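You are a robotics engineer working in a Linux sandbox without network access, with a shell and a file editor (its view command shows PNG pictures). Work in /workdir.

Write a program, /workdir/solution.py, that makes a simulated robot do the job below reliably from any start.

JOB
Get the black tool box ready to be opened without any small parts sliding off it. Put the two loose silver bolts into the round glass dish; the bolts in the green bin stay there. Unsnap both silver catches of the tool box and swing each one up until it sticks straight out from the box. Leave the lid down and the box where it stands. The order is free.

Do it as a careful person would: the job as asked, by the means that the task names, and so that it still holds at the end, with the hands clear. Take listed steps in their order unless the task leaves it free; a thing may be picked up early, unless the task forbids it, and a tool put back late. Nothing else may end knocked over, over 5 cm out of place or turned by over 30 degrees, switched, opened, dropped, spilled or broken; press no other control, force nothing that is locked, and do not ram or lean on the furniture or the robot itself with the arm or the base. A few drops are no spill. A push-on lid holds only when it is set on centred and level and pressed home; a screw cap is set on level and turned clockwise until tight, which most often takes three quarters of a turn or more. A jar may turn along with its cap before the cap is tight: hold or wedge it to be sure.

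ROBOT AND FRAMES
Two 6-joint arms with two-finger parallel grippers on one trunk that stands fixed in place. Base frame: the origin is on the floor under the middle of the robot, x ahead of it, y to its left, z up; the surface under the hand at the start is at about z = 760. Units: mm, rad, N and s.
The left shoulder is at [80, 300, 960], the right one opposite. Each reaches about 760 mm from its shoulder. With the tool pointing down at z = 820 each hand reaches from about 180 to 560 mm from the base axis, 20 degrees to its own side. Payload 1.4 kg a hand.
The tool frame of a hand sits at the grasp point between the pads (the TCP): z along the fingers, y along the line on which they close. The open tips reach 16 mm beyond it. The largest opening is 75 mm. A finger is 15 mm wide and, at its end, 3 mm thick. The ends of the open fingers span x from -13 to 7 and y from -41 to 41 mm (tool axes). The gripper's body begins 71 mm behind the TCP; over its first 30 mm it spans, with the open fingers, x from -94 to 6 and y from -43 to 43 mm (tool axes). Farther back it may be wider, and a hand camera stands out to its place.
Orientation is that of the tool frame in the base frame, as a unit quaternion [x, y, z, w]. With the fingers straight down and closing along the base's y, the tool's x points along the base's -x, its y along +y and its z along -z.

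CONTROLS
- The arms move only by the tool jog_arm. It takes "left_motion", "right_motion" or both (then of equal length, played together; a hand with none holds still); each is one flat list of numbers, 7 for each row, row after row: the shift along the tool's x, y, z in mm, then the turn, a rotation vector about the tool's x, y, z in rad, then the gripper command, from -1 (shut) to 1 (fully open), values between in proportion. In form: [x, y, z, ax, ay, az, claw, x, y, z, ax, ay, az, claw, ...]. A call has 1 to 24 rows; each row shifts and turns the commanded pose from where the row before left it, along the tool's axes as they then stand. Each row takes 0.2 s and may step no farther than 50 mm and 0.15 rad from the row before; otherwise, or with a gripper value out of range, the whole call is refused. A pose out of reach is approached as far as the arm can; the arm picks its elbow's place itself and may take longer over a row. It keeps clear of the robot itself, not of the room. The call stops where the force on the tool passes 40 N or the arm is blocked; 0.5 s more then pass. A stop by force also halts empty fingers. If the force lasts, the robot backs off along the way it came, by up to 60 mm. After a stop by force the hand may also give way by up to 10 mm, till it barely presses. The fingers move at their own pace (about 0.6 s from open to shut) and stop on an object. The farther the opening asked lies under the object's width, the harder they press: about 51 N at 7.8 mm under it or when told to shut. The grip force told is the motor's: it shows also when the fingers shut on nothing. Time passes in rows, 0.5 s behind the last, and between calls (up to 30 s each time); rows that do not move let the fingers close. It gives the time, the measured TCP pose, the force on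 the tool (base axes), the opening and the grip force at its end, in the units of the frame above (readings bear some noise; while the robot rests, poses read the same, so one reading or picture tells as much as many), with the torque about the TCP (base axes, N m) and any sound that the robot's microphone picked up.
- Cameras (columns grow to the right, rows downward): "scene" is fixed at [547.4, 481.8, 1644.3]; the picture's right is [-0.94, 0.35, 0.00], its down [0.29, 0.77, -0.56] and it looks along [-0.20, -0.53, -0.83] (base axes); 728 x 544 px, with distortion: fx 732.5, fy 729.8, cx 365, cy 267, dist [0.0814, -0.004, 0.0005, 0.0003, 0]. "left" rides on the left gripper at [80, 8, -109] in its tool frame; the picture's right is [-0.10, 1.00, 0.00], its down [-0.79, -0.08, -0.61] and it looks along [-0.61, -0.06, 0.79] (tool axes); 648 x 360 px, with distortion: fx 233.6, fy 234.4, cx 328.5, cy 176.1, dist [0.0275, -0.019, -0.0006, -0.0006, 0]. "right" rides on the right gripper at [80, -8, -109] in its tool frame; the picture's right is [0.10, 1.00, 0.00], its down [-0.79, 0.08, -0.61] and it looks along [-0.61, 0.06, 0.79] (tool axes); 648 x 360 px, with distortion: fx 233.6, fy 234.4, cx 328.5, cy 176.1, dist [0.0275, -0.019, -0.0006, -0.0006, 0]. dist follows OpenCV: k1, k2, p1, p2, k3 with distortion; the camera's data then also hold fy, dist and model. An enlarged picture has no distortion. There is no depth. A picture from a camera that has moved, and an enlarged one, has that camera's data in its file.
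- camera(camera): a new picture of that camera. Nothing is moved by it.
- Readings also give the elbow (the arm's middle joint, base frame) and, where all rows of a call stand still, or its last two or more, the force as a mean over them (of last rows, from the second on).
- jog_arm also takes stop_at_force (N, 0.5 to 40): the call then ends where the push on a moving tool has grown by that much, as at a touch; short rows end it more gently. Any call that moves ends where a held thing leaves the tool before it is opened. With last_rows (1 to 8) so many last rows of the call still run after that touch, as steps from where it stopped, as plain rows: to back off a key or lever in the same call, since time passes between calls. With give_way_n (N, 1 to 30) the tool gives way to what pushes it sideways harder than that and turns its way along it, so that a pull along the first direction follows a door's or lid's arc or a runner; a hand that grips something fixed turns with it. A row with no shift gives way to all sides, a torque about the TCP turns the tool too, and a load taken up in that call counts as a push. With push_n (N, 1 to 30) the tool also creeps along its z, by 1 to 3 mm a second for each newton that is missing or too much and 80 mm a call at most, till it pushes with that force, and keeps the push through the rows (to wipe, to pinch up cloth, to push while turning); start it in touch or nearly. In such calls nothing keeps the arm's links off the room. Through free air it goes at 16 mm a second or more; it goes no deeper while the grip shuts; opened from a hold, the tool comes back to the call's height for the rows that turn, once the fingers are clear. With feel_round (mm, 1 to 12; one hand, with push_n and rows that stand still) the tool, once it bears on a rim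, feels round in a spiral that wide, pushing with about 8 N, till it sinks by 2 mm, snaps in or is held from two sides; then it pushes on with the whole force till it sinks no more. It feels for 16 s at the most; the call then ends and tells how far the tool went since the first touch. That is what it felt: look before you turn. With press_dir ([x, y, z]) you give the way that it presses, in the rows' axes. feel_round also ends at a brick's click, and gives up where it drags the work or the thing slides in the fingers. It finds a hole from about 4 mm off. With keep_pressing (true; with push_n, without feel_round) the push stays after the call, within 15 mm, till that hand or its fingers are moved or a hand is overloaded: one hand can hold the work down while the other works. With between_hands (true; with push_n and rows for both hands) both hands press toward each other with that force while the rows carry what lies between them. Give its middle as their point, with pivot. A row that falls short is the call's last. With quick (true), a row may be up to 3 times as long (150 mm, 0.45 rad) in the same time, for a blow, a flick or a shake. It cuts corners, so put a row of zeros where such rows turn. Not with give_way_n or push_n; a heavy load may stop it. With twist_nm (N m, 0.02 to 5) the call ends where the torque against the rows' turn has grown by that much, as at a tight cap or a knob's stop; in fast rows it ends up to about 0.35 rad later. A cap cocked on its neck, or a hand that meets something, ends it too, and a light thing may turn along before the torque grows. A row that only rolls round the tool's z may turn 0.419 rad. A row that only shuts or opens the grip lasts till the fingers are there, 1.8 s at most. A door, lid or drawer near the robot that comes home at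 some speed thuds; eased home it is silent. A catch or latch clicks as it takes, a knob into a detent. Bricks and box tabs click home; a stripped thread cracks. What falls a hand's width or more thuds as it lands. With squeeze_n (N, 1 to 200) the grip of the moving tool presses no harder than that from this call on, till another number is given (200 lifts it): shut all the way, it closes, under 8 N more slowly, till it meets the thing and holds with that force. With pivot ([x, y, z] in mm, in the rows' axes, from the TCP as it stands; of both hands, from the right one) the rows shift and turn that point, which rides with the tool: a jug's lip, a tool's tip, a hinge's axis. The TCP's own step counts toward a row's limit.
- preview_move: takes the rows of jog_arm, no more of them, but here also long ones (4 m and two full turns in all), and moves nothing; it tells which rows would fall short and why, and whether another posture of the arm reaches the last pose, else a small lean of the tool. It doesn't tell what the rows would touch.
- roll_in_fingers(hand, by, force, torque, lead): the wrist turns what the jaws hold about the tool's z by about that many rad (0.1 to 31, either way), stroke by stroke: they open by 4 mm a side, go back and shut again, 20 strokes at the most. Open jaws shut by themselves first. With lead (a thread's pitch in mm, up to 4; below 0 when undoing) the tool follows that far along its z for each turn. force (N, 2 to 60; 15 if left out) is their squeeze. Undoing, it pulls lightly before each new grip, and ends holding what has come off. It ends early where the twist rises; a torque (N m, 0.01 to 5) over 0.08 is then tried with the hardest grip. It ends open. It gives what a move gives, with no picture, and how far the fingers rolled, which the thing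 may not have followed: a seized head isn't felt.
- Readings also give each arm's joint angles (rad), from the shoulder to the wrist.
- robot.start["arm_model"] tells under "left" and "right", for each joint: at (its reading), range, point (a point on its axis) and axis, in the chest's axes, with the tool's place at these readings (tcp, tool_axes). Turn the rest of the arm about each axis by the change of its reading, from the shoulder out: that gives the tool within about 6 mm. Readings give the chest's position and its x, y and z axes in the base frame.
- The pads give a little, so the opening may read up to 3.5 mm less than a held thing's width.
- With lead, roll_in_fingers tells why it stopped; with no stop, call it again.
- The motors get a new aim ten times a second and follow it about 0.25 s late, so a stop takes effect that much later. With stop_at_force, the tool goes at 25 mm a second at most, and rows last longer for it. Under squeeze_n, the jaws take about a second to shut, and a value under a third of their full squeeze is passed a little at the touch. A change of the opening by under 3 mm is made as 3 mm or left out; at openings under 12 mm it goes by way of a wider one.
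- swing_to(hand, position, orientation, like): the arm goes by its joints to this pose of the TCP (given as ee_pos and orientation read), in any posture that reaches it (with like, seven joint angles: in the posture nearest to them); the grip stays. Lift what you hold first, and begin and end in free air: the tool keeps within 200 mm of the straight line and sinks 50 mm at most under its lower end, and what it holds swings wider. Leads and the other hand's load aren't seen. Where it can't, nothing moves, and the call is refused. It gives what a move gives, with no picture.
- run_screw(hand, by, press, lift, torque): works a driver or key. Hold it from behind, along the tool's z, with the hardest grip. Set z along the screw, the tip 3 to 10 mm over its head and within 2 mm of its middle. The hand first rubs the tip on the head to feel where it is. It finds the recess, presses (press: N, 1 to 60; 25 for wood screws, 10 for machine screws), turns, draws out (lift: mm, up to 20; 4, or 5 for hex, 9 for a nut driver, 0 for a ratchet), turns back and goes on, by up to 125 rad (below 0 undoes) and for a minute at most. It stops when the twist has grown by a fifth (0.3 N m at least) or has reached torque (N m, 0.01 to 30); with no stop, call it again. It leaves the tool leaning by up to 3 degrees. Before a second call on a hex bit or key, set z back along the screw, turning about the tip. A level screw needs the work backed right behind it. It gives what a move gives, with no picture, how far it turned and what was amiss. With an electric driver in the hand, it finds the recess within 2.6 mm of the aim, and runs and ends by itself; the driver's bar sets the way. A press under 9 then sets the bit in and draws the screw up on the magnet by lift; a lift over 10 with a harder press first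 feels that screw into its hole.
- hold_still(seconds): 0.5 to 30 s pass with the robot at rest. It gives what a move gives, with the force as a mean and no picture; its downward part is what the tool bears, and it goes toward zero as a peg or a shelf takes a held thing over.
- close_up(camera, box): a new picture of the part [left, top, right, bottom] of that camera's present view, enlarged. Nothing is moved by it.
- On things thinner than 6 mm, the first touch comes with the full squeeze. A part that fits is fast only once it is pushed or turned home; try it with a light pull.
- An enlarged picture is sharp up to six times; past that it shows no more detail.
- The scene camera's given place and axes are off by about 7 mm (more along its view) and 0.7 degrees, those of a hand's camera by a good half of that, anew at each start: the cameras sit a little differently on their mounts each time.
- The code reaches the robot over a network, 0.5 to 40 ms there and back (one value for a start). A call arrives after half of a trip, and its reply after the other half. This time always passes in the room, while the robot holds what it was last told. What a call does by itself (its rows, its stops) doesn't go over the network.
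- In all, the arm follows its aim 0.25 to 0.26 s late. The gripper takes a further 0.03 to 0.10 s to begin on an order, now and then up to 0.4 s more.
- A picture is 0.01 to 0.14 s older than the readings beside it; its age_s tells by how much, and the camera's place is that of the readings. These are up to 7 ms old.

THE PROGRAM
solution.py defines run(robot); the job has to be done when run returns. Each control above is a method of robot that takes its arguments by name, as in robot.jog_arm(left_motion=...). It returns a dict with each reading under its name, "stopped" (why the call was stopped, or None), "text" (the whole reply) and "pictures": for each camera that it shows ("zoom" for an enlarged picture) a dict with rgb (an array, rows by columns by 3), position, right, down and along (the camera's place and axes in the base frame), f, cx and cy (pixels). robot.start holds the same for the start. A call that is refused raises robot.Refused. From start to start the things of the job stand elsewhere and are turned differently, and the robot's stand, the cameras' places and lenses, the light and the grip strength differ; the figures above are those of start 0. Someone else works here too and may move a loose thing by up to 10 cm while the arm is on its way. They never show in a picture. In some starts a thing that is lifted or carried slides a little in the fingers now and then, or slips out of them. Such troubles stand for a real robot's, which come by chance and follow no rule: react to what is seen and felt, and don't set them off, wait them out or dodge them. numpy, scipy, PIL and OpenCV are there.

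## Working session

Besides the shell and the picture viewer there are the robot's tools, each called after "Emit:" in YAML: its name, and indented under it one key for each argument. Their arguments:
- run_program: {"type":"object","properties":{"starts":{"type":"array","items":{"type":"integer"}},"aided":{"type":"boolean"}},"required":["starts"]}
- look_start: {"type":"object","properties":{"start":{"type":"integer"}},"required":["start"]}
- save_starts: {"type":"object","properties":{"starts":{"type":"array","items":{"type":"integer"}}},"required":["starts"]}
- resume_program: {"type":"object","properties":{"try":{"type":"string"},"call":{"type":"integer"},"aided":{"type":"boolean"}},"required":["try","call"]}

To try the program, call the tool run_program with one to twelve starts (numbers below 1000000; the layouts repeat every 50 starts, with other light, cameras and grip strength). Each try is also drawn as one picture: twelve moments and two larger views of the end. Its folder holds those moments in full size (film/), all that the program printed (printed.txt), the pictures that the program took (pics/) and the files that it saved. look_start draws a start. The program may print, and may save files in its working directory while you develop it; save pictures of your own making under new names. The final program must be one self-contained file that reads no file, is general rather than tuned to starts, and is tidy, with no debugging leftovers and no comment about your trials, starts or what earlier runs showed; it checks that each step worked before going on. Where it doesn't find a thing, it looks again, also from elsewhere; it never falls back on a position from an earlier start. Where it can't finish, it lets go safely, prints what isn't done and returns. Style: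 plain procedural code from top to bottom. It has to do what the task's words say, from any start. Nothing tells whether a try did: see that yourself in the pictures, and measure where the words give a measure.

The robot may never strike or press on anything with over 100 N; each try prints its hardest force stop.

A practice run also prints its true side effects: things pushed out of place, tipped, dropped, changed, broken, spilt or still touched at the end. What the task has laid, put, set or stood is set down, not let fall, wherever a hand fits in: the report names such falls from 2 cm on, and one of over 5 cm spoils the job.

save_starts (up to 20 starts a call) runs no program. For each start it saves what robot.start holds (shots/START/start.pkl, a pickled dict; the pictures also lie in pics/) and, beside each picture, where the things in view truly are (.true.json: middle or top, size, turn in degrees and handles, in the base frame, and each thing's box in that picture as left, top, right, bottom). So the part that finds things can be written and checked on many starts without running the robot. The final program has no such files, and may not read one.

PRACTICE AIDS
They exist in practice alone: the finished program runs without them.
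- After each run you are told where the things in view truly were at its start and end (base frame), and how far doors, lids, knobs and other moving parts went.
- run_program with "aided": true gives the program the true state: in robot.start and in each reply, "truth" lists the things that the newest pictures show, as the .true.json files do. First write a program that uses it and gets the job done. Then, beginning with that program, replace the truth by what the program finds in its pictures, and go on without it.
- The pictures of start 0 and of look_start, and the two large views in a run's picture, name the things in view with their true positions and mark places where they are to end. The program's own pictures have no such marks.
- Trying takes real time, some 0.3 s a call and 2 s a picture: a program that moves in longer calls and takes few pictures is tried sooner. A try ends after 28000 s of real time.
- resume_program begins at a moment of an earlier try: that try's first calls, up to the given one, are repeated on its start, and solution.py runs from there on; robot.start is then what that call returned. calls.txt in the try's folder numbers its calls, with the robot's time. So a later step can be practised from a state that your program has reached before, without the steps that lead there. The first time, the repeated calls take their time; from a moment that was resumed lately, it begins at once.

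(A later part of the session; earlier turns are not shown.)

View /tmp/m.png

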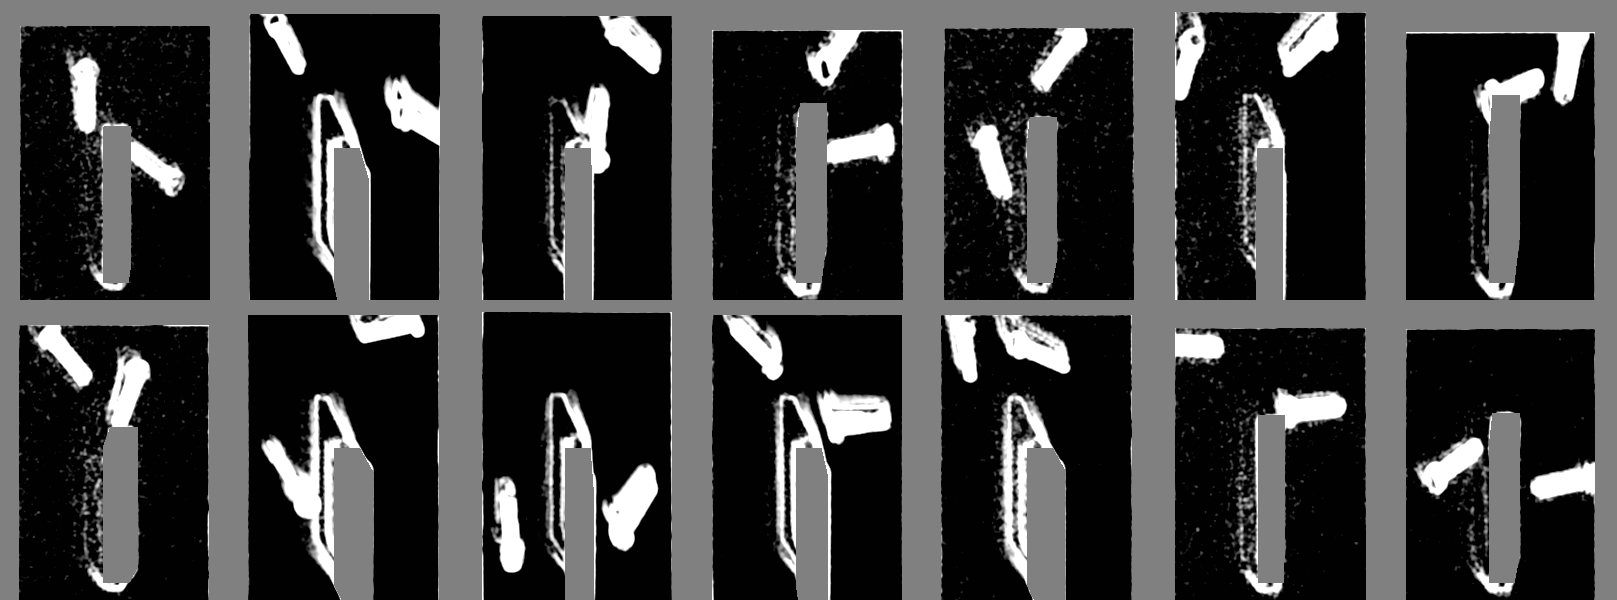

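```bash
cd /workdir; ls; cat mk.sh; wc -l dev/*.py; cat dev/kin.py dev/geo.py dev/reg.py
```

```text
__pycache__
dev
mk.sh
mm.py
mont.py
pics
runs
shots
solution.py
start0
tab.py
tab2.py
#!/bin/bash
cd /workdir; (for f in "$@"; do cat dev/$f.py; done) > solution.py
   27 dev/cal.py
   22 dev/dbg.py
   11 dev/e1.py
   27 dev/e2.py
   10 dev/e3.py
   24 dev/e4.py
   39 dev/e5.py
   23 dev/e6.py
   35 dev/e7.py
   82 dev/find.py
   80 dev/fit.py
   16 dev/geo.py
   71 dev/kin.py
  108 dev/lib.py
  189 dev/mot.py
  191 dev/reg.py
    5 dev/rep.py
   38 dev/see.py
  998 total
import cv2
import numpy as np
from scipy.optimize import least_squares, minimize
from scipy.spatial.transform import Rotation

HANDS = ("right", "left")
JOINTS = [0, 1, 3, 4, 5, 6]              # the readings hold a dummy third joint

# Links of an arm in mm, with the arm pointing straight up.
SHOULDER = np.array([20.0, 0.0, 0.0])
UPPER_ARM = np.array([0.0, 0.0, 264.0])
FOREARM = np.array([-60.0, 0.0, 245.0])
WRIST = np.array([0.0, 0.0, 74.0])
HAND = np.array([44.0, 0.0, 166.3])


def turn(axis, angle):
    """Rotation matrices about x, y or z (0, 1, 2) for an angle or an array of angles."""
    angle = np.asarray(angle, float)
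    i, j = (axis + 1) % 3, (axis + 2) % 3
    m = np.zeros(angle.shape + (3, 3))
    m[..., axis, axis] = 1
    m[..., i, i] = m[..., j, j] = np.cos(angle)
    m[..., j, i] = np.sin(angle)
    m[..., i, j] = -np.sin(angle)
    return m


def from_rotvec(v):
    return Rotation.from_rotvec(v).as_matrix()


def to_rotvec(m):
    return Rotation.from_matrix(m).as_rotvec()


def unit(v):
    return v / np.maximum(np.linalg.norm(v, axis=-1, keepdims=True), 1e-9)


def facing(heading, tilt, roll=0.0):
    """Tool axes from degrees: fingers tilted from straight down toward a heading, then rolled."""
    return turn(2, np.radians(heading)) @ turn(1, np.radians(180.0 - tilt)) @ turn(2, np.radians(roll))


def forward(arm, q):
    """TCP and tool axes in the base frame for joint angles (last axis)."""
    pitch = np.cumsum(q[..., 1:4], axis=-1)
    swing, wrist = turn(2, q[..., 0]), turn(1, pitch[..., 2])
    reach = SHOULDER + turn(1, pitch[..., 0]) @ UPPER_ARM + turn(1, pitch[..., 1]) @ FOREARM + wrist @ WRIST
    axes = swing @ wrist @ turn(0, q[..., 4] - np.pi / 2) @ turn(2, q[..., 5])
    return arm["root"] + (swing @ reach[..., None])[..., 0] + axes @ HAND, axes


def inverse(arm, pos, axes):
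    """Joint angles with the elbow up, and how many mm the arm could stretch farther."""
    centre = pos - axes @ HAND - arm["root"]
    swing = np.arctan2(centre[..., 1], centre[..., 0])
    m = turn(2, -swing) @ axes
    pitch = np.arctan2(m[..., 0, 2], m[..., 2, 2])
    pitch = np.where(pitch < -np.pi / 2, pitch + 2 * np.pi, pitch)
    out = np.hypot(centre[..., 0], centre[..., 1]) - SHOULDER[0] - WRIST[2] * np.sin(pitch)
    up = centre[..., 2] - WRIST[2] * np.cos(pitch)
    a, b, span = np.linalg.norm(UPPER_ARM), np.linalg.norm(FOREARM), np.hypot(out, up)
    bend = np.arccos(np.clip((span ** 2 - a * a - b * b) / (2 * a * b), -1, 1))
    shoulder = np.arctan2(out, up) - np.arctan2(b * np.sin(bend), a + b * np.cos(bend))
    elbow = bend - np.arctan2(FOREARM[0], FOREARM[2])
    yaw = np.pi / 2 - np.arcsin(np.clip(m[..., 1, 2], -1, 1))
    roll = np.arctan2(m[..., 1, 0], m[..., 1, 1])
    return np.stack([swing, shoulder, elbow, pitch - shoulder - elbow, yaw, roll], axis=-1), a + b - span


# The tool box in its own frame: origin on the table under its middle, x to its back, y to its left.
TABLE_Z = 760.0
BOX = np.array([[-100.0, -200.0, 0.8], [100.0, 200.0, 176.3]])
LID_Z = BOX[1, 2]
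HANDLE = np.array([[-10.0, -65.0, LID_Z], [10.0, 65.0, 214.0]])
CATCH_Y = {"right": -112.0, "left": 112.0}
CATCH_HINGE = np.array([-102.5, 0.0, 138.0])
CATCH_PLATE = np.array([[-10.7, -15.3, -59.7], [-10.7, 15.3, -59.7], [-10.7, 15.3, 2.0], [-10.7, -15.3, 2.0]])
BOLT_LENGTH, SHANK_RADIUS, HEAD_RADIUS, BOLT_AXIS_Z = 58.0, 5.0, 10.0, 7.5
DISH_RADIUS, DISH_HEIGHT = 45.0, 24.0

# Outline of the finger on the +y side as its camera sees it: x, distance from the pad's face, z.
FINGER_OUTLINE = np.array([[7.5, 21.8, -50.0], [7.5, 6.5, -13.1], [7.5, 1.7, 14.0], [7.5, 0.0, 14.0],
                           [-9.8, 0.0, 14.0], [-39.2, 0.0, -30.0]])


# ---------------------------------------------------------------- cameras
# Each camera has a running estimate of 16 numbers: the box (x, y, z, yaw), the errors of
# the arm's six joint readings, and the shift and turn of the camera on its mount.
BOX_PART, JOINT_PART, MOUNT_SHIFT, MOUNT_TURN = slice(0, 4), slice(4, 10), slice(10, 13), slice(13, 16)


def camera_pose(view, x, in_tool=False):
    """Where a view was taken from, in the box's frame or the tool's, under estimates x."""
    pos = view["read_pos"] + x[..., MOUNT_SHIFT] @ view["read_axes"].T
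    axes = view["read_axes"] @ from_rotvec(x[..., MOUNT_TURN])
    if "q" not in view:
        return into_box(x, pos, axes)
    tcp, tool = forward(view["arm"], view["q"])
    pos, axes = (pos - tcp) @ tool, tool.T @ axes
    if in_tool:
        return pos, axes
    tcp, tool = forward(view["arm"], view["q"] + x[..., JOINT_PART])
    return into_box(x, tcp + (tool @ pos[..., None])[..., 0], tool @ axes)


def into_box(x, pos, axes):
    back = turn(2, -x[..., 3])
    return (back @ (pos - x[..., :3])[..., None])[..., 0], back @ axes


def project(view, points, pose=None):
    """Pixels of points (n by 3); what is outside the lens's field lands far outside the picture."""
    pos, axes = pose or view["pose"]
    c = (points - pos[..., None, :]) @ axes
    a, b = (c[..., i] / np.maximum(c[..., 2], 1e-3) for i in (0, 1))
    k1, k2, p1, p2, _ = view["dist"]
    r2 = np.minimum(a * a + b * b, 3.5)
    gain = 1 + r2 * (k1 + k2 * r2)
    a, b = np.clip(a, -4, 4), np.clip(b, -4, 4)
    return np.stack([a * gain + 2 * p1 * a * b + p2 * (r2 + 2 * a * a),
                     b * gain + 2 * p2 * a * b + p1 * (r2 + 2 * b * b)], axis=-1) * view["focal"] + view["centre"]


def sample(image, pixels):
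    """Bilinear values at an array (rows by columns by 2) of pixels; zero outside."""
    return cv2.remap(image, pixels.astype(np.float32), None, cv2.INTER_LINEAR)


def make_view(picture):
    axes = np.column_stack([picture[k] for k in ("right", "down", "along")])
    return {"image": 16 * np.sqrt(picture["rgb"].astype(np.float32)),
            "clear": np.pad(np.ones(np.subtract(picture["rgb"].shape[:2], 6), np.float32), 3),
            "read_pos": np.array(picture["position"], float), "read_axes": Rotation.from_matrix(axes).as_matrix(),
            "focal": np.array([picture["f"], picture.get("fy", picture["f"])]),
            "centre": np.array([picture["cx"], picture["cy"]]), "dist": picture.get("dist", np.zeros(5))}


def hide(view, points, pose=None, margin=2):
    """Mark the convex body with these corners as blocking the view."""
    outline = cv2.convexHull(np.round(project(view, points, pose)).astype(np.int32))
    cv2.fillConvexPoly(view["clear"], outline, 0.0)
    cv2.polylines(view["clear"], [outline], True, 0.0, 2 * margin + 1)


def corners(cuboid):
    return np.array([[x, y, z] for x in cuboid[:, 0] for y in cuboid[:, 1] for z in cuboid[:, 2]])


def edge_points(a, b, count):
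    """Rows of point and direction along the edge from a to b."""
    t = (np.arange(count)[:, None] + 1.0) / (count + 1)
    return np.hstack([a + (b - a) * t, np.tile(unit(b - a), (count, 1))])


def cuboid_edges(cuboid, eye, count):
    """The edges of a standing cuboid that can be seen from eye."""
    rows, c = [], corners(cuboid)
    for i in range(8):
        for axis in range(3):
            if i & (4 >> axis):
                continue
            a, b = c[i], c[i | (4 >> axis)]
            sight = unit(eye - (a + b) / 2) * np.sign(a - cuboid.mean(0))
            sight[axis] = -1
            if sight.max() > 0.06:
                rows.append(edge_points(a, b, count))
    return rows


def catch_point(side, angle, point):
    """A point of a catch, given from its hinge, when the catch is swung up by angle degrees."""
    return CATCH_HINGE + [0, CATCH_Y[side], 0] + point @ turn(1, np.radians(angle)).T


def catch_edges(side, angle):
    c = catch_point(side, angle, CATCH_PLATE)
    return [edge_points(c[i - 1], c[i], 6) for i in range(4)]


def box_edges(eye, shut_catches):
    rows = cuboid_edges(BOX, eye, 24)
    if eye[0] < BOX[0, 0] - 80:
        for side in shut_catches:
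            rows += catch_edges(side, 0)
    return np.vstack(rows)


def finger_edges(opening):
    rows = []
    for side in (-1, 1):
        c = (FINGER_OUTLINE + [0, opening / 2, 0]) * [1, side, 1]
        rows += [edge_points(c[i], c[i + 1], count) for i, count in ((0, 15), (1, 15), (4, 20))]
    return np.vstack(rows)


def edge_distances(image):
    """For eight directions, each pixel's distance to the nearest straight edge with that normal."""
    smooth = cv2.GaussianBlur(image, (0, 0), 0.8)
    gx, gy = (cv2.Sobel(smooth, -1, i, 1 - i, scale=1 / 8) for i in (1, 0))
    xx, xy, yy = (cv2.GaussianBlur((a * b).sum(2), (0, 0), 1.5) for a, b in ((gx, gx), (gx, gy), (gy, gy)))
    split = np.hypot(xx - yy, 2 * xy)
    strength = np.sqrt((xx + yy + split) / 2) - 2 * np.sqrt(np.abs(xx + yy - split) / 2)
    angle = np.arctan2(2 * xy, xx - yy) / 2
    crest = (strength > 2.5) & (strength > 0.8 * cv2.dilate(strength, np.ones((3, 3))))
    return np.array([cv2.distanceTransform(np.uint8(~crest | (np.abs(np.sin(angle - k * np.pi / 8)) > 0.27)),
                                           cv2.DIST_L2, 3) for k in range(8)])


def edge_pixels(view, edges, pose):
    pixels = project(view, edges[:, :3], pose)
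    along = unit(project(view, edges[:, :3] + edges[:, 3:], pose) - pixels)
    return pixels, along, along @ [[0, 1], [-1, 0]]


def edge_slopes(view, edges, x, normals, in_tool):
    """How far each edge moves along its normal in the picture for a change of each number of x."""
    moved = project(view, edges[:, :3], camera_pose(view, x + np.vstack([np.zeros(16), 1e-4 * np.eye(16)]), in_tool))
    return ((moved[1:] - moved[0]) * normals).sum(2).T / 1e-4


def search_pose(view, edges, x, cov, in_tool):
    """Among many estimates that cov allows, the one that lays the most edges on the picture's."""
    rng = np.random.default_rng(0)
    distances = edge_distances(view["image"])
    pixels, _, normals = edge_pixels(view, edges, camera_pose(view, x, in_tool))
    bins = np.round(np.arctan2(normals[:, 1], normals[:, 0]) * 8 / np.pi).astype(int) % 8
    near = np.abs(pixels - view["centre"]).max(1) < 500
    slopes = edge_slopes(view, edges[near], x, normals[near], in_tool)
    weight = np.linalg.inv(cov)
    cloud = x + rng.standard_normal((12000, 16)) @ np.linalg.cholesky(cov).T
    for blur, keep in ((8.0, 300), (5.0, 150), (3.0, 60), (2.0, 30), (1.5, 1)):
        pixels = project(view, edges[:, :3], camera_pose(view, cloud, in_tool))
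        column, row = (np.clip(pixels[..., i] + 0.5, 0, view["clear"].shape[1 - i] - 1).astype(int) for i in (0, 1))
        fit = np.where(view["clear"][row, column] > 0, np.exp(-0.5 * (distances[bins, row, column] / blur) ** 2), 0.3)
        score = fit.mean(1) - 0.002 * (((cloud - x) @ weight) * (cloud - x)).sum(1)
        best = cloud[np.argsort(-score)[:keep]]
        spread = np.linalg.cholesky(np.linalg.inv(weight + 8 * slopes.T @ slopes / (len(slopes) * blur ** 2)))
        cloud = np.vstack([best, np.repeat(best, 3000 // keep, 0) + rng.standard_normal((3000, 16)) @ spread.T])
    return best[0]


def match_edges(view, edges, pose, reach):
    """Offset along its normal from each edge to the strongest contrast within reach, and that contrast."""
    pixels, along, normals = edge_pixels(view, edges, pose)
    steps = np.arange(-reach - 1, reach + 1.01, 0.5)
    line = pixels[:, None] + steps[:, None] * normals[:, None]
    profile = sum(sample(view["image"], line + k * along[:, None]) for k in range(-2, 3)) / 5
    contrast = np.linalg.norm(profile[:, 2:] - profile[:, :-2], axis=2)
    rows, k = np.arange(len(edges)), contrast[:, 1:-1].argmax(1) + 1
    before, peak, after = contrast[rows, k - 1], contrast[rows, k], contrast[rows, k + 1]
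    offset = steps[k + 1] + np.clip(0.25 * (before - after) / np.minimum(before - 2 * peak + after, -1e-6), -0.5, 0.5)
    # The square root that lifts the dark tones also shifts an edge toward its dark side.
    offset += 0.35 * np.sign((profile[rows, k + 2] - profile[rows, k]).sum(1))
    return offset, normals, np.where(sample(view["clear"], line).min(1) > 0.99, peak, np.nan)


def register(view, estimate, edges, in_tool=False):
    """Update a camera's estimate so that the edges lie on the picture's; False if they do not fit."""
    prior, weight = estimate["x"], np.linalg.inv(estimate["cov"])
    x = search_pose(view, edges[::2], prior, estimate["cov"], in_tool)
    for reach in (4, 3, 2, 2, 2, 2):
        pose = camera_pose(view, x, in_tool)
        offset, normals, contrast = match_edges(view, edges, pose, reach)
        sigma = np.maximum(1.5, 1.5 * view["focal"][0] / np.linalg.norm(edges[:, :3] - pose[0], axis=1))
        trust = np.clip((np.nan_to_num(contrast) - 5) / 15, 0, 1) / (1 + (3 * offset / reach) ** 2) / sigma ** 2
        slopes = edge_slopes(view, edges, x, normals, in_tool)
        gained = weight + slopes.T @ (trust[:, None] * slopes)
        x = x + np.linalg.solve(gained, slopes.T @ (trust * offset) - weight @ (x - prior))
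    fitting = np.sum((contrast > 8) & (np.abs(offset) < 1))
    view["fit"] = fitting, np.isfinite(contrast).sum(), (x - prior) @ weight @ (x - prior)
    if fitting < max(25, 0.3 * np.isfinite(contrast).sum()):
        return False
    estimate.update(x=x, cov=np.linalg.inv(gained))
    return True
```

```bash
cd /workdir; cat dev/mot.py dev/see.py dev/find.py
```

```text
# ---------------------------------------------------------------- room for the hand
def finger_points():
    """Points over the surface of the +y finger, with the pad's face at y = 0."""
    rows = []
    for z in (15.5, 10, 3, -5, -13, -22, -32, -44, -57, -71, -90):
        far = np.interp(z, (-62, -30, 15.5), (-92, -40, -6))
        thick = np.interp(z, (-71, -15, 15.5), (28, 6.5, 3))
        rows += [(x, y, z) for x in np.linspace(far, 7, int((7 - far) / 11) + 2) for y in (0, thick)]
    return np.array(rows)


FINGER = finger_points()


def hand_spheres(arm, opening):
    """Centres (tool frame) and radii of spheres that cover the fingers, the wrist and the camera."""
    fingers = [(FINGER + [0, opening / 2, 0]) * [1, side, 1] for side in (-1, 1)]
    body = [(x, y, -86, 15) for x in (-79, -56, -32, -9) for y in (-28, 0, 28)]
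    body += [(-44, 0, z, 34) for z in (-115, -145)] + [(-44, 0, -175, 45), (-44, 0, -225, 50)]
    body += [(x, arm["lens"][1], -112, 9) for x in (10, 25, 40, 55)] + [(*arm["lens"], 16)]
    body = np.array(body, float)
    return np.vstack(fingers + [body[:, :3]]), np.r_[np.zeros(2 * len(FINGER)), body[:, 3]]


def cuboid_distance(points, cuboid):
    d = np.maximum(cuboid[0] - points, points - cuboid[1])
    return np.linalg.norm(np.maximum(d, 0), axis=-1) + np.minimum(d.max(-1), 0)


def bolt_axis(bolt):
    return np.array([np.cos(bolt["yaw"]), np.sin(bolt["yaw"]), 0.0])


def bolt_distance(points, bolt):
    d = points - bolt["pos"]
    along = np.clip(d @ bolt_axis(bolt), -22, 22)
    return np.linalg.norm(d - along[..., None] * bolt_axis(bolt), axis=-1) - HEAD_RADIUS


def dish_distance(points, centre):
    ring = np.abs(np.linalg.norm(points[..., :2] - centre[:2], axis=-1) - DISH_RADIUS + 1.5) - 1.5
    return np.hypot(np.maximum(ring, 0), np.maximum(points[..., 2] - DISH_HEIGHT, 0))


def catch_cuboid(job, side):
    plate = catch_point(side, job["catches"][side], np.vstack([CATCH_PLATE, CATCH_PLATE + [10, 0, 0]]))
    return np.array([plate.min(0), plate.max(0)])


def place_points(pos, axes, points):
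    return pos[..., None, :] + points @ np.swapaxes(axes, -1, -2)


def things_distance(job, points, skip=()):
    """Distance to the handle, the catches, the dish and the bolts, less what is named in skip."""
    gaps = [cuboid_distance(points, HANDLE)]
    gaps += [cuboid_distance(points, catch_cuboid(job, side)) for side in HANDS if side not in skip]
    gaps += [bolt_distance(points, bolt) for bolt in job["bolts"] if not any(bolt is s for s in skip)]
    if job["dish"] is not None:
        gaps.append(dish_distance(points, job["dish"]))
    return np.min(gaps, axis=0)


def clearance(job, arm, pos, axes, opening, skip=()):
    """The gap between the hand, with what it holds, and everything known, for poses in the box's frame."""
    centres, radii = hand_spheres(arm, opening)
    if arm["load"] is not None:
        centres, radii = np.vstack([centres, arm["load"]]), np.r_[radii, np.full(len(arm["load"]), HEAD_RADIUS)]
    points = place_points(pos, axes, centres)
    gaps = np.minimum(np.minimum(cuboid_distance(points, BOX), points[..., 2]), things_distance(job, points, skip))
    return (gaps - radii).min(-1)


# ---------------------------------------------------------------- moving
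class Stuck(Exception):
    """A step cannot be done."""


def joints(job, arm):
    """The joint readings, with the left arm's mirrored ones counted like the right arm's."""
    q = np.array(job["reading"][arm["name"] + "_joint angles"])[JOINTS]
    return q if arm["name"] == "right" else q * [-1, 1, 1, 1, -1, -1] + [0, 0, 0, 0, np.pi, 0]


def opening_of(job, arm):
    return job["reading"][arm["name"] + "_opening"]


def pose_at(arm, q):
    """The true pose of the tool in the box's frame at these joint readings."""
    return into_box(arm["x"], *forward(arm, q + arm["x"][JOINT_PART]))


def hand_pose(job, arm):
    return pose_at(arm, joints(job, arm))


def solve(arm, pos, axes, spare=3.0):
    """Joint readings that bring the tool to poses in the box's frame, and which of them can be reached."""
    yaw = turn(2, arm["x"][3])
    true, stretch = inverse(arm, pos @ yaw.T + arm["x"][:3], yaw @ axes)
    q = true - arm["x"][JOINT_PART]
    low, high = arm["limits"][:, 0] + 0.03, arm["limits"][:, 1] - 0.03
    return q, (stretch > spare) & np.all((np.minimum(q, true) > low) & (np.maximum(q, true) < high), axis=-1)


def blend(arm, waypoints, mm, rad):
    """Joint readings along straight joint moves through the waypoints, the first one left out."""
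    steps = []
    for a, b in zip(waypoints[:-1], waypoints[1:]):
        pos, axes = forward(arm, np.linspace(a, b, 9))
        spin = np.linalg.norm(to_rotvec(np.swapaxes(axes[:-1], 1, 2) @ axes[1:]), axis=1)
        count = 1 + int(8 * max(np.linalg.norm(np.diff(pos, axis=0), axis=1).max() / mm, spin.max() / rad))
        steps.append(np.linspace(a, b, count + 1)[1:])
    return np.vstack(steps)


def play(job, arm, path, **options):
    """Jog through a path of joint readings; False if a call was stopped or fell short."""
    name = arm["name"]
    pos, axes = forward(arm, np.vstack([arm["aim"], path]))
    back = np.swapaxes(axes[:-1], -1, -2)
    rows = np.column_stack([(back @ np.diff(pos, axis=0)[..., None])[..., 0], to_rotvec(back @ axes[1:]),
                            np.full(len(path), arm["claw"])])
    for first in range(0, len(rows), 24):
        reading = job["robot"].jog_arm(**{name + "_motion": rows[first:first + 24].ravel().tolist()}, **options)
        job["reading"] = reading
        if reading["stopped"] or any("out of reach" in key for key in reading):
            arm["aim"] = joints(job, arm)
            return False
    arm["aim"] = path[-1]
    return True


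def set_opening(job, arm, opening, **options):
    arm["claw"] = float(np.clip(opening / 37.5 - 1, -1, 1))
    play(job, arm, arm["aim"][None], **options)


def trim(job, arm, goal, tolerance=1.0):
    """In free air, add to the command what the soft joints still lack of the goal."""
    for _ in range(4):
        arm["aim"] = joints(job, arm)
        if np.linalg.norm(forward(arm, arm["aim"])[0] - forward(arm, goal)[0]) < tolerance:
            return
        play(job, arm, blend(arm, [arm["aim"], goal], 30, 0.1))


def straight(arm, start, pos, axes, mm):
    """Joint readings along a straight line to a pose, and whether all of them can be reached."""
    pos0, axes0 = pose_at(arm, start)
    spin = to_rotvec(axes0.T @ axes)
    count = 1 + int(max(np.linalg.norm(pos - pos0) / mm, np.linalg.norm(spin) * 200 / mm, np.linalg.norm(spin) / 0.1))
    t = np.arange(1, count + 1)[:, None] / count
    path, reached = solve(arm, pos0 + (pos - pos0) * t, axes0 @ from_rotvec(spin * t), spare=0.3)
    return path, reached.all()


def glide(job, arm, pos, axes, mm=15.0, **options):
    path, reached = straight(arm, arm["aim"], pos, axes, mm)
    return reached and play(job, arm, path, **options)


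def travel(job, arm, goal, opening=None):
    """Move to a posture by the shortest way found that keeps clear of things."""
    rng = np.random.default_rng(1)
    start, width = arm["aim"], max(opening_of(job, arm), opening or 0)
    start_gap, goal_gap = clearance(job, arm, *pose_at(arm, np.array([start, goal])), width)
    routes = [[start, goal]]
    for k in range(600):
        shares = [rng.uniform(0.1, 0.9)] if k < 250 else [rng.uniform(0, 0.3), rng.uniform(0.7, 1)]
        pos, axes = pose_at(arm, start + np.outer(shares, goal - start))
        away = rng.uniform([-150, -120, -20], [10, 60, 150], (len(shares), 3)) * rng.uniform(0.2, 1.3)
        via, reached = solve(arm, pos + away, axes @ from_rotvec(rng.normal(0, 0.15, (len(shares), 3))))
        if reached.all():
            routes.append([start, *via, goal])
    routes.sort(key=lambda route: np.linalg.norm(np.diff(route, axis=0) * [4, 4, 3, 2, 1.5, 0.5], axis=1).sum())
    for margin in (22.0, 10.0):
        for route in routes:
            pos, axes = pose_at(arm, blend(arm, route, 15, 0.08))
            needed = np.minimum(start_gap + 0.15 * np.linalg.norm(pos - pose_at(arm, start)[0], axis=1),
                                goal_gap + 0.15 * np.linalg.norm(pos - pos[-1], axis=1))
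            if np.all(clearance(job, arm, pos, axes, width) > np.minimum(margin, needed - 1.5)):
                if opening is not None:
                    arm["claw"] = opening / 37.5 - 1
                return play(job, arm, blend(arm, route, 40, 0.135))
    raise Stuck("no clear way for the %s hand" % arm["name"])


# ---------------------------------------------------------------- looking
def start_job(robot):
    """Find the box in the scene picture and each hand camera's place from the fingers that it sees."""
    start = robot.start
    job = {"robot": robot, "reading": start, "bolts": [], "dish": None, "catches": {side: 0.0 for side in HANDS}}
    job["scene"] = {"x": np.r_[620, 0, TABLE_Z, np.zeros(13)],
                    "cov": np.diag(np.r_[80, 130, 2, 0.15, [1e-4] * 6, 5, 5, 8, [0.009] * 3] ** 2)}
    view = make_view(start["pictures"]["scene"])
    found = register(view, job["scene"], box_edges(camera_pose(view, job["scene"]["x"])[0], HANDS))
    box_spread = [12, 12, 2, 0.012] if found else [80, 130, 2, 0.15]
    for name in HANDS:
        model = start["arm_model"][name]
        arm = {"name": name, "claw": 1.0, "load": None, "limits": np.array(model["range"])[JOINTS],
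               "root": np.add(start["chest position"], np.multiply(model["point"][0], [1, 1, 0])),
               "x": np.r_[job["scene"]["x"][BOX_PART], np.zeros(12)],
               "cov": np.diag(np.r_[box_spread, [0.015] * 3, [0.05] * 3, 3.5, 3.5, 5.5, [0.005] * 3] ** 2)}
        arm["aim"] = joints(job, arm)
        view = make_view(start["pictures"][name])
        view.update(arm=arm, q=arm["aim"])
        register(view, arm, finger_edges(opening_of(job, arm)), in_tool=True)
        arm["lens"] = camera_pose(view, np.zeros(16), in_tool=True)[0]
        job[name] = arm
    return job


def hand_view(job, arm, picture):
    """A hand camera's picture, with the gripper marked as blocking the view."""
    view = make_view(picture)
    view.update(arm=arm, q=joints(job, arm))
    pose, half = camera_pose(view, arm["x"], in_tool=True), opening_of(job, arm) / 2
    for side in (-1, 1):
        for part in ([(9, 0, 16), (9, 3, 16), (-9, 0, 16), (9, 21, -50), (9, 0, -50), (-60, 0, -50)],
                     [(9, 21, -50), (9, 0, -50), (-60, 0, -50), (9, 34, -71), (9, 0, -90), (-94, 0, -62)]):
            hide(view, (np.array(part) + [0, half, 0]) * [1, side, 1], pose, 3)
    hide(view, corners(np.array([[-94, -70, -95], [12, 70, -68]])), pose, 3)
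    return view


# ---------------------------------------------------------------- finding bolts and the dish
def floor_plan(area, height):
    """A grid of points 1 mm apart (rows along y, columns along x) over area = (x0, y0, x1, y1)."""
    x, y = np.meshgrid(np.arange(area[0], area[2] + 1.0), np.arange(area[1], area[3] + 1.0))
    return np.stack([x, y, np.full_like(x, height)], axis=-1)


def passes_through(eye, points, cuboid):
    """Which sight lines from eye to the points pass through the cuboid."""
    ray = points - eye
    ray = np.where(np.abs(ray) < 1e-6, 1e-6, ray)
    a, b = (cuboid[0] - eye) / ray, (cuboid[1] - eye) / ray
    return np.maximum(np.minimum(a, b).max(-1), 0) < np.minimum(np.maximum(a, b).min(-1), 1)


def plan_view(view, grid):
    """A view redrawn as from straight above on the grid, and where it is not blocked."""
    eye = view["pose"][0]
    pixels = project(view, grid.reshape(-1, 3)).reshape(*grid.shape[:2], 2)
    seen = sample(view["clear"], pixels) > 0.99
    seen &= ~passes_through(eye, grid, BOX + [[-3, -3, 0], [3, 3, 0]]) & ~passes_through(eye, grid, HANDLE + [[-2], [2]])
    return sample(view["image"], pixels), seen


def ground_behind(view, grid, height):
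    """Where the sight lines through the grid's points meet the level surface at height."""
    eye = view["pose"][0]
    return eye + (grid - eye) * (eye[2] - height) / (eye[2] - grid[..., 2:])


def fine_contrast(image, seen):
    """Evidence of a bolt from -1 to 1: threads and edges are busy where the surface under them is smooth."""
    grey = image.mean(2)
    busy = np.abs(cv2.GaussianBlur(grey, (0, 0), 0.8) - cv2.GaussianBlur(grey, (0, 0), 1.6))
    busy = cv2.GaussianBlur(np.minimum(busy, 5), (0, 0), 1.2)
    level = max(0.9, 3 * np.percentile(busy[seen], 40)) if seen.any() else 1
    return np.clip(1.5 * np.log(busy / level + 1e-3), -1, 1) * seen


def bolt_outline(yaw, sight, grow):
    """The patch that a bolt covers in a plan view, around its middle; its head is at the back of yaw."""
    patch = np.zeros((121, 121), np.uint8)
    ring = np.linspace(0, 2 * np.pi, 12, endpoint=False)
    for ends, radius in (((-29, 29), SHANK_RADIUS), ((-29, -22), HEAD_RADIUS - 0.7)):
        body = np.array([(x, radius * np.cos(a), radius * np.sin(a)) for x in ends for a in ring]) @ turn(2, yaw).T
        flat = body[:, :2] - body[:, 2:] * sight[:2] / max(sight[2], 0.25)
        cv2.fillConvexPoly(patch, cv2.convexHull(np.round((flat + 60) * 16).astype(np.int32)), 1, shift=4)
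    return cv2.dilate(patch, cv2.getStructuringElement(cv2.MORPH_ELLIPSE, (2 * grow + 1,) * 2)).astype(np.float32)


def match_bolts(grid, maps, limit):
    """Up to limit places where a bolt's outline best covers the evidence of (evidence, eye) maps."""
    yaws, found = np.radians(np.arange(0, 360, 5)), []

    def score(yaw, spot, window):
        total = 0
        for evidence, eye in maps:
            outline = bolt_outline(yaw, unit(eye - spot), 1)
            total = total + cv2.filter2D(evidence[window], -1, outline / outline.sum(), borderType=cv2.BORDER_CONSTANT)
        return total

    while len(found) < limit:
        rough = np.max([score(yaw, grid.mean((0, 1)), np.s_[:, :]) for yaw in yaws[::3]], axis=0)
        row, column = np.unravel_index(rough.argmax(), rough.shape)
        window = np.s_[max(row - 60, 0):row + 61, max(column - 60, 0):column + 61]
        fine = np.array([score(yaw, grid[row, column], window) for yaw in yaws])
        k, i, j = np.unravel_index(fine.argmax(), fine.shape)
        bolt = {"pos": grid[window][i, j], "yaw": yaws[k], "score": fine.max(), "flip": fine.max() - fine[(k + 36) % 72].max()}
        found.append(bolt)
        maps = [(np.where(bolt_distance(grid, bolt) < 4, np.minimum(evidence, 0), evidence), eye) for evidence, eye in maps]
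    return found


def lid_evidence(view, grid):
    image, seen = plan_view(view, grid)
    seen &= np.all(np.abs(ground_behind(view, grid, LID_Z)[..., :2]) < BOX[1, :2] - 3, axis=-1)
    return fine_contrast(image, cv2.erode(np.uint8(seen), np.ones((3, 3))) > 0).astype(np.float32), view["pose"][0]


LID_GRID = floor_plan((-115, -215, 115, 215), LID_Z + BOLT_AXIS_Z)
```

```bash
cd /workdir; cat dev/dbg.py dev/rep.py dev/e7.py; cat /tmp/t3.py /tmp/t6.py; cat dev/tab2.py 2>/dev/null || cat tab2.py
```

```text
import pickle,sys,json,os,time,glob
sys.path.insert(0,'/workdir')
np.set_printoptions(precision=2,suppress=True,linewidth=200)
from mont import mont
def disp(view): return np.ascontiguousarray(np.clip(view['image'],0,255).astype(np.uint8)[...,::-1])
def dots(view,X,pose=None,sc=1.5,im=None,col=(0,255,0)):
    if im is None:
        im=disp(view); im[view['clear']==0]//=2
        im=cv2.resize(im,None,fx=sc,fy=sc,interpolation=cv2.INTER_CUBIC)
    for u in project(view,X[:,:3],pose): cv2.circle(im,tuple(int(v) for v in np.round((u+.5)*sc-.5)),1,col,-1)
    return im
def box_truth(T):
    return np.r_[np.array([t for t in T if t['name']=='tool box'][0]['centre'][:2])+[4.5,0],760]
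def mkarm(h): return dict(root=np.array([60,-300 if h=='right' else 300,960.]),name=h)
def readq(r,h):
    q=np.array(r[h+'_joint angles'])[JOINTS]
    return q if h=='right' else q*[-1,1,1,1,-1,-1]+[0,0,0,0,np.pi,0]
def true_bolts(T,org):
    return [dict(pos=np.array(t['centre'])-org,yaw=np.radians(t['yaw'])) for t in T if t['name']=='bolt']
def bolt_err(b,TB):
    t=min(TB,key=lambda t:np.linalg.norm(t['pos']-b['pos'])); d=b['pos']-t['pos']; a=bolt_axis(t)
    return '%.2f f%.2f (%.0f,%.0f,%.0f)'%(b['score'],b.get('flip',0),d@a,np.cross(a,d)[2],(np.degrees(b['yaw']-t['yaw'])+180)%360-180)
for f in ('kin','geo','reg','mot','see','find','dbg'): exec(open(f'/workdir/dev/{f}.py').read())
os.chdir('/workdir')
class Fake: pass
def load(path):
    D=pickle.load(open(path+'/log.pkl','rb')); r=Fake(); r.start=D['start']; job=start_job(r); return job,D
def posture(arm,target,out,height,tilt,side,roll):
    root=into_box(arm['x'],arm['root'],np.eye(3))[0]
    d=np.array(target)-root[:2]; b=np.arctan2(d[1],d[0])+np.radians(side)
    pos=np.r_[root[:2]+out*np.array([np.cos(b),np.sin(b)]),height]
    if out<450 and tilt<65: d=np.array(target)-pos[:2]
    return solve(arm,pos,facing(np.degrees(np.arctan2(d[1],d[0])),tilt,roll))
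LOG=[]
def snap(job,cam,tag,box=None):
    r=job['robot'].camera(camera=cam) if box is None else job['robot'].close_up(camera=cam,box=box)
    LOG.append(dict(cam=cam,tag=tag,pic=r['pictures'][cam if box is None else 'zoom'],truth=r.get('truth'),read={k:v for k,v in job['reading'].items() if k not in('pictures','text','truth')}))
def run(robot):
    job=start_job(robot); R,L=job['right'],job['left']
    def go(arm,tag,*a,op=75):
        q,ok=posture(arm,*a)
        if not ok: print('unreach',tag,q); return
        t=time.time()
        try: r=travel(job,arm,q,op)
        except Stuck as e: print(tag,e); return
        print(tag,r,job['reading']['t'],forward(arm,joints(job,arm))[0]-forward(arm,q)[0],'%.1f'%(time.time()-t))
        if not r: print(job['reading']['text'][:300])
        snap(job,arm['name'],tag)
    for arm,s in((L,-1),(R,1)):
        go(arm,'A',(-100,-60*s),400,150,62,8*s,0)
        go(arm,'B',(0,-40*s),390,300,38,-15*s,20*s)
        go(arm,'C',(0,-80*s),440,320,40,5*s,-15*s)
        if s==1: go(arm,'D',(-30,-340),350,310,20,0,0)
        go(arm,'E',(0,-100*s),600,250,48,0,0,op=36)
        go(arm,'F',(40,-100*s),670,240,62,0,50*s,op=30)
        q,ok=solve(arm,np.array([-175,-112.*s,90]),facing(0,70)); travel(job,arm,q,50); snap(job,arm['name'],'G')
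        q,ok=solve(arm,*into_box(arm['x'],np.array([290,-330.*s,940]),facing(0,5)))
        travel(job,arm,q,75)
    v=make_view(robot.start['pictures']['scene']); u=project(v,corners(BOX)[1::2],camera_pose(v,job['scene']['x']))
    lo,hi=np.maximum(u.min(0)-15,0),np.minimum(u.max(0)+15,[728,544])
    snap(job,'scene','S'); snap(job,'scene','Z',[int(a) for a in np.r_[lo,hi]])
    pickle.dump(dict(start=robot.start,log=LOG),open('log.pkl','wb'))
exec(open('/workdir/dev/rep.py').read())
ALL=[]
for path in sorted(glob.glob('runs/01[34]_*')):
    job,D=load(path); o=path[5:]
    for l in D['log']:
        if l['cam']=='scene': continue
        arm=job[l['cam']]; job['reading']=l['read']; v=hand_view(job,arm,l['pic'])
        arm['cov']=arm['cov']+np.diag(np.r_[.3,.3,0,0,[.0015]*6,[0]*6]**2)
        p0=hand_pose(job,arm)[0]
        E=box_edges(camera_pose(v,arm['x'])[0],HANDS)
        ok=register(v,arm,E); p1=hand_pose(job,arm)[0]
        o+=' %s%s%s %d/%d %.0f %.1f|'%(l['cam'][0],l['tag'],'' if ok else '!!',*v['fit'],np.linalg.norm(p1-p0))
        v['pose']=camera_pose(v,arm['x']); v.update(x=arm['x'],path=path,tag=l['tag'],h=l['cam'],ok=ok,op=opening_of(job,arm)); v['image']=v['image'].astype(np.float16); ALL.append(v)
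    print(o)
    for h in HANDS: print('    ',h,job[h]['x'][:3]-box_truth(D['start']['truth']),np.degrees(job[h]['x'][3:10]),job[h]['x'][10:13],np.degrees(job[h]['x'][13:]))
pickle.dump(ALL,open('/tmp/all.pkl','wb'))
exec(open('/workdir/dev/rep.py').read())
ims=[]
for path in sorted(glob.glob('runs/01[34]_*')):
    job,D=load(path); l=D['log'][-1]; v=make_view(l['pic']); est=job['scene']
    ok=register(v,est,box_edges(camera_pose(v,est['x'])[0],HANDS)); v['pose']=camera_pose(v,est['x'])
    t=time.time(); m=lid_evidence(v,LID_GRID); B=match_bolts(LID_GRID,[m],3); TB=true_bolts(l['truth'],box_truth(D['start']['truth']))
    print(path[5:],[bolt_err(b,TB) for b in B],'%.1f'%(time.time()-t))
    ims.append(cv2.cvtColor((m[0]*127+128).astype(np.uint8),cv2.COLOR_GRAY2BGR)[:300])
cv2.imwrite('/tmp/m.png',mont(ims,7,1))
import json,glob,pickle,os,numpy as np
def things(s):
    T={}
    for c in ['scene','left','right']:
        for t in json.load(open(f'shots/{s}/pics/000_{c}.true.json'))['things']:
            T[(t['name'],tuple(t['centre']))]=t
    return list(T.values())
if __name__=='__main__':
  names=set()
  for s in sorted(int(x) for x in os.listdir('shots')):
    T=things(s)
    names|={t['name'] for t in T}
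    box=[t for t in T if t['name']=='tool box'][0]
    dish=[t for t in T if t['name']=='glass dish']
    pr=[t for t in T if t['name']=='debug probe']
    o=f"{s:2d} box {box['centre'][:2]} {box['yaw']} "
    for t in T:
        if t['name']=='bolt':
            c=np.array(t['centre']); dr=np.hypot(c[0]-60,c[1]+300); dl=np.hypot(c[0]-60,c[1]-300)
            az=np.degrees(np.arctan2(c[1]+300,c[0]-60))
            o+=f"| rel {c[0]-box['centre'][0]:4.0f} {c[1]-box['centre'][1]:4.0f} z{c[2]:.0f} yaw {t['yaw']:4.0f} R {dr:3.0f} L {dl:3.0f} {'***' if min(dr,dl)>680 else '   '}"
    if dish: c=dish[0]['centre']; o+=f"| dish {c[:2]} R {np.hypot(c[0]-60,c[1]+300):.0f}"
    if pr: o+=f" probe {np.array(pr[0]['centre'][:2])-box['centre'][:2]}"
    print(o)
  print(names)
```

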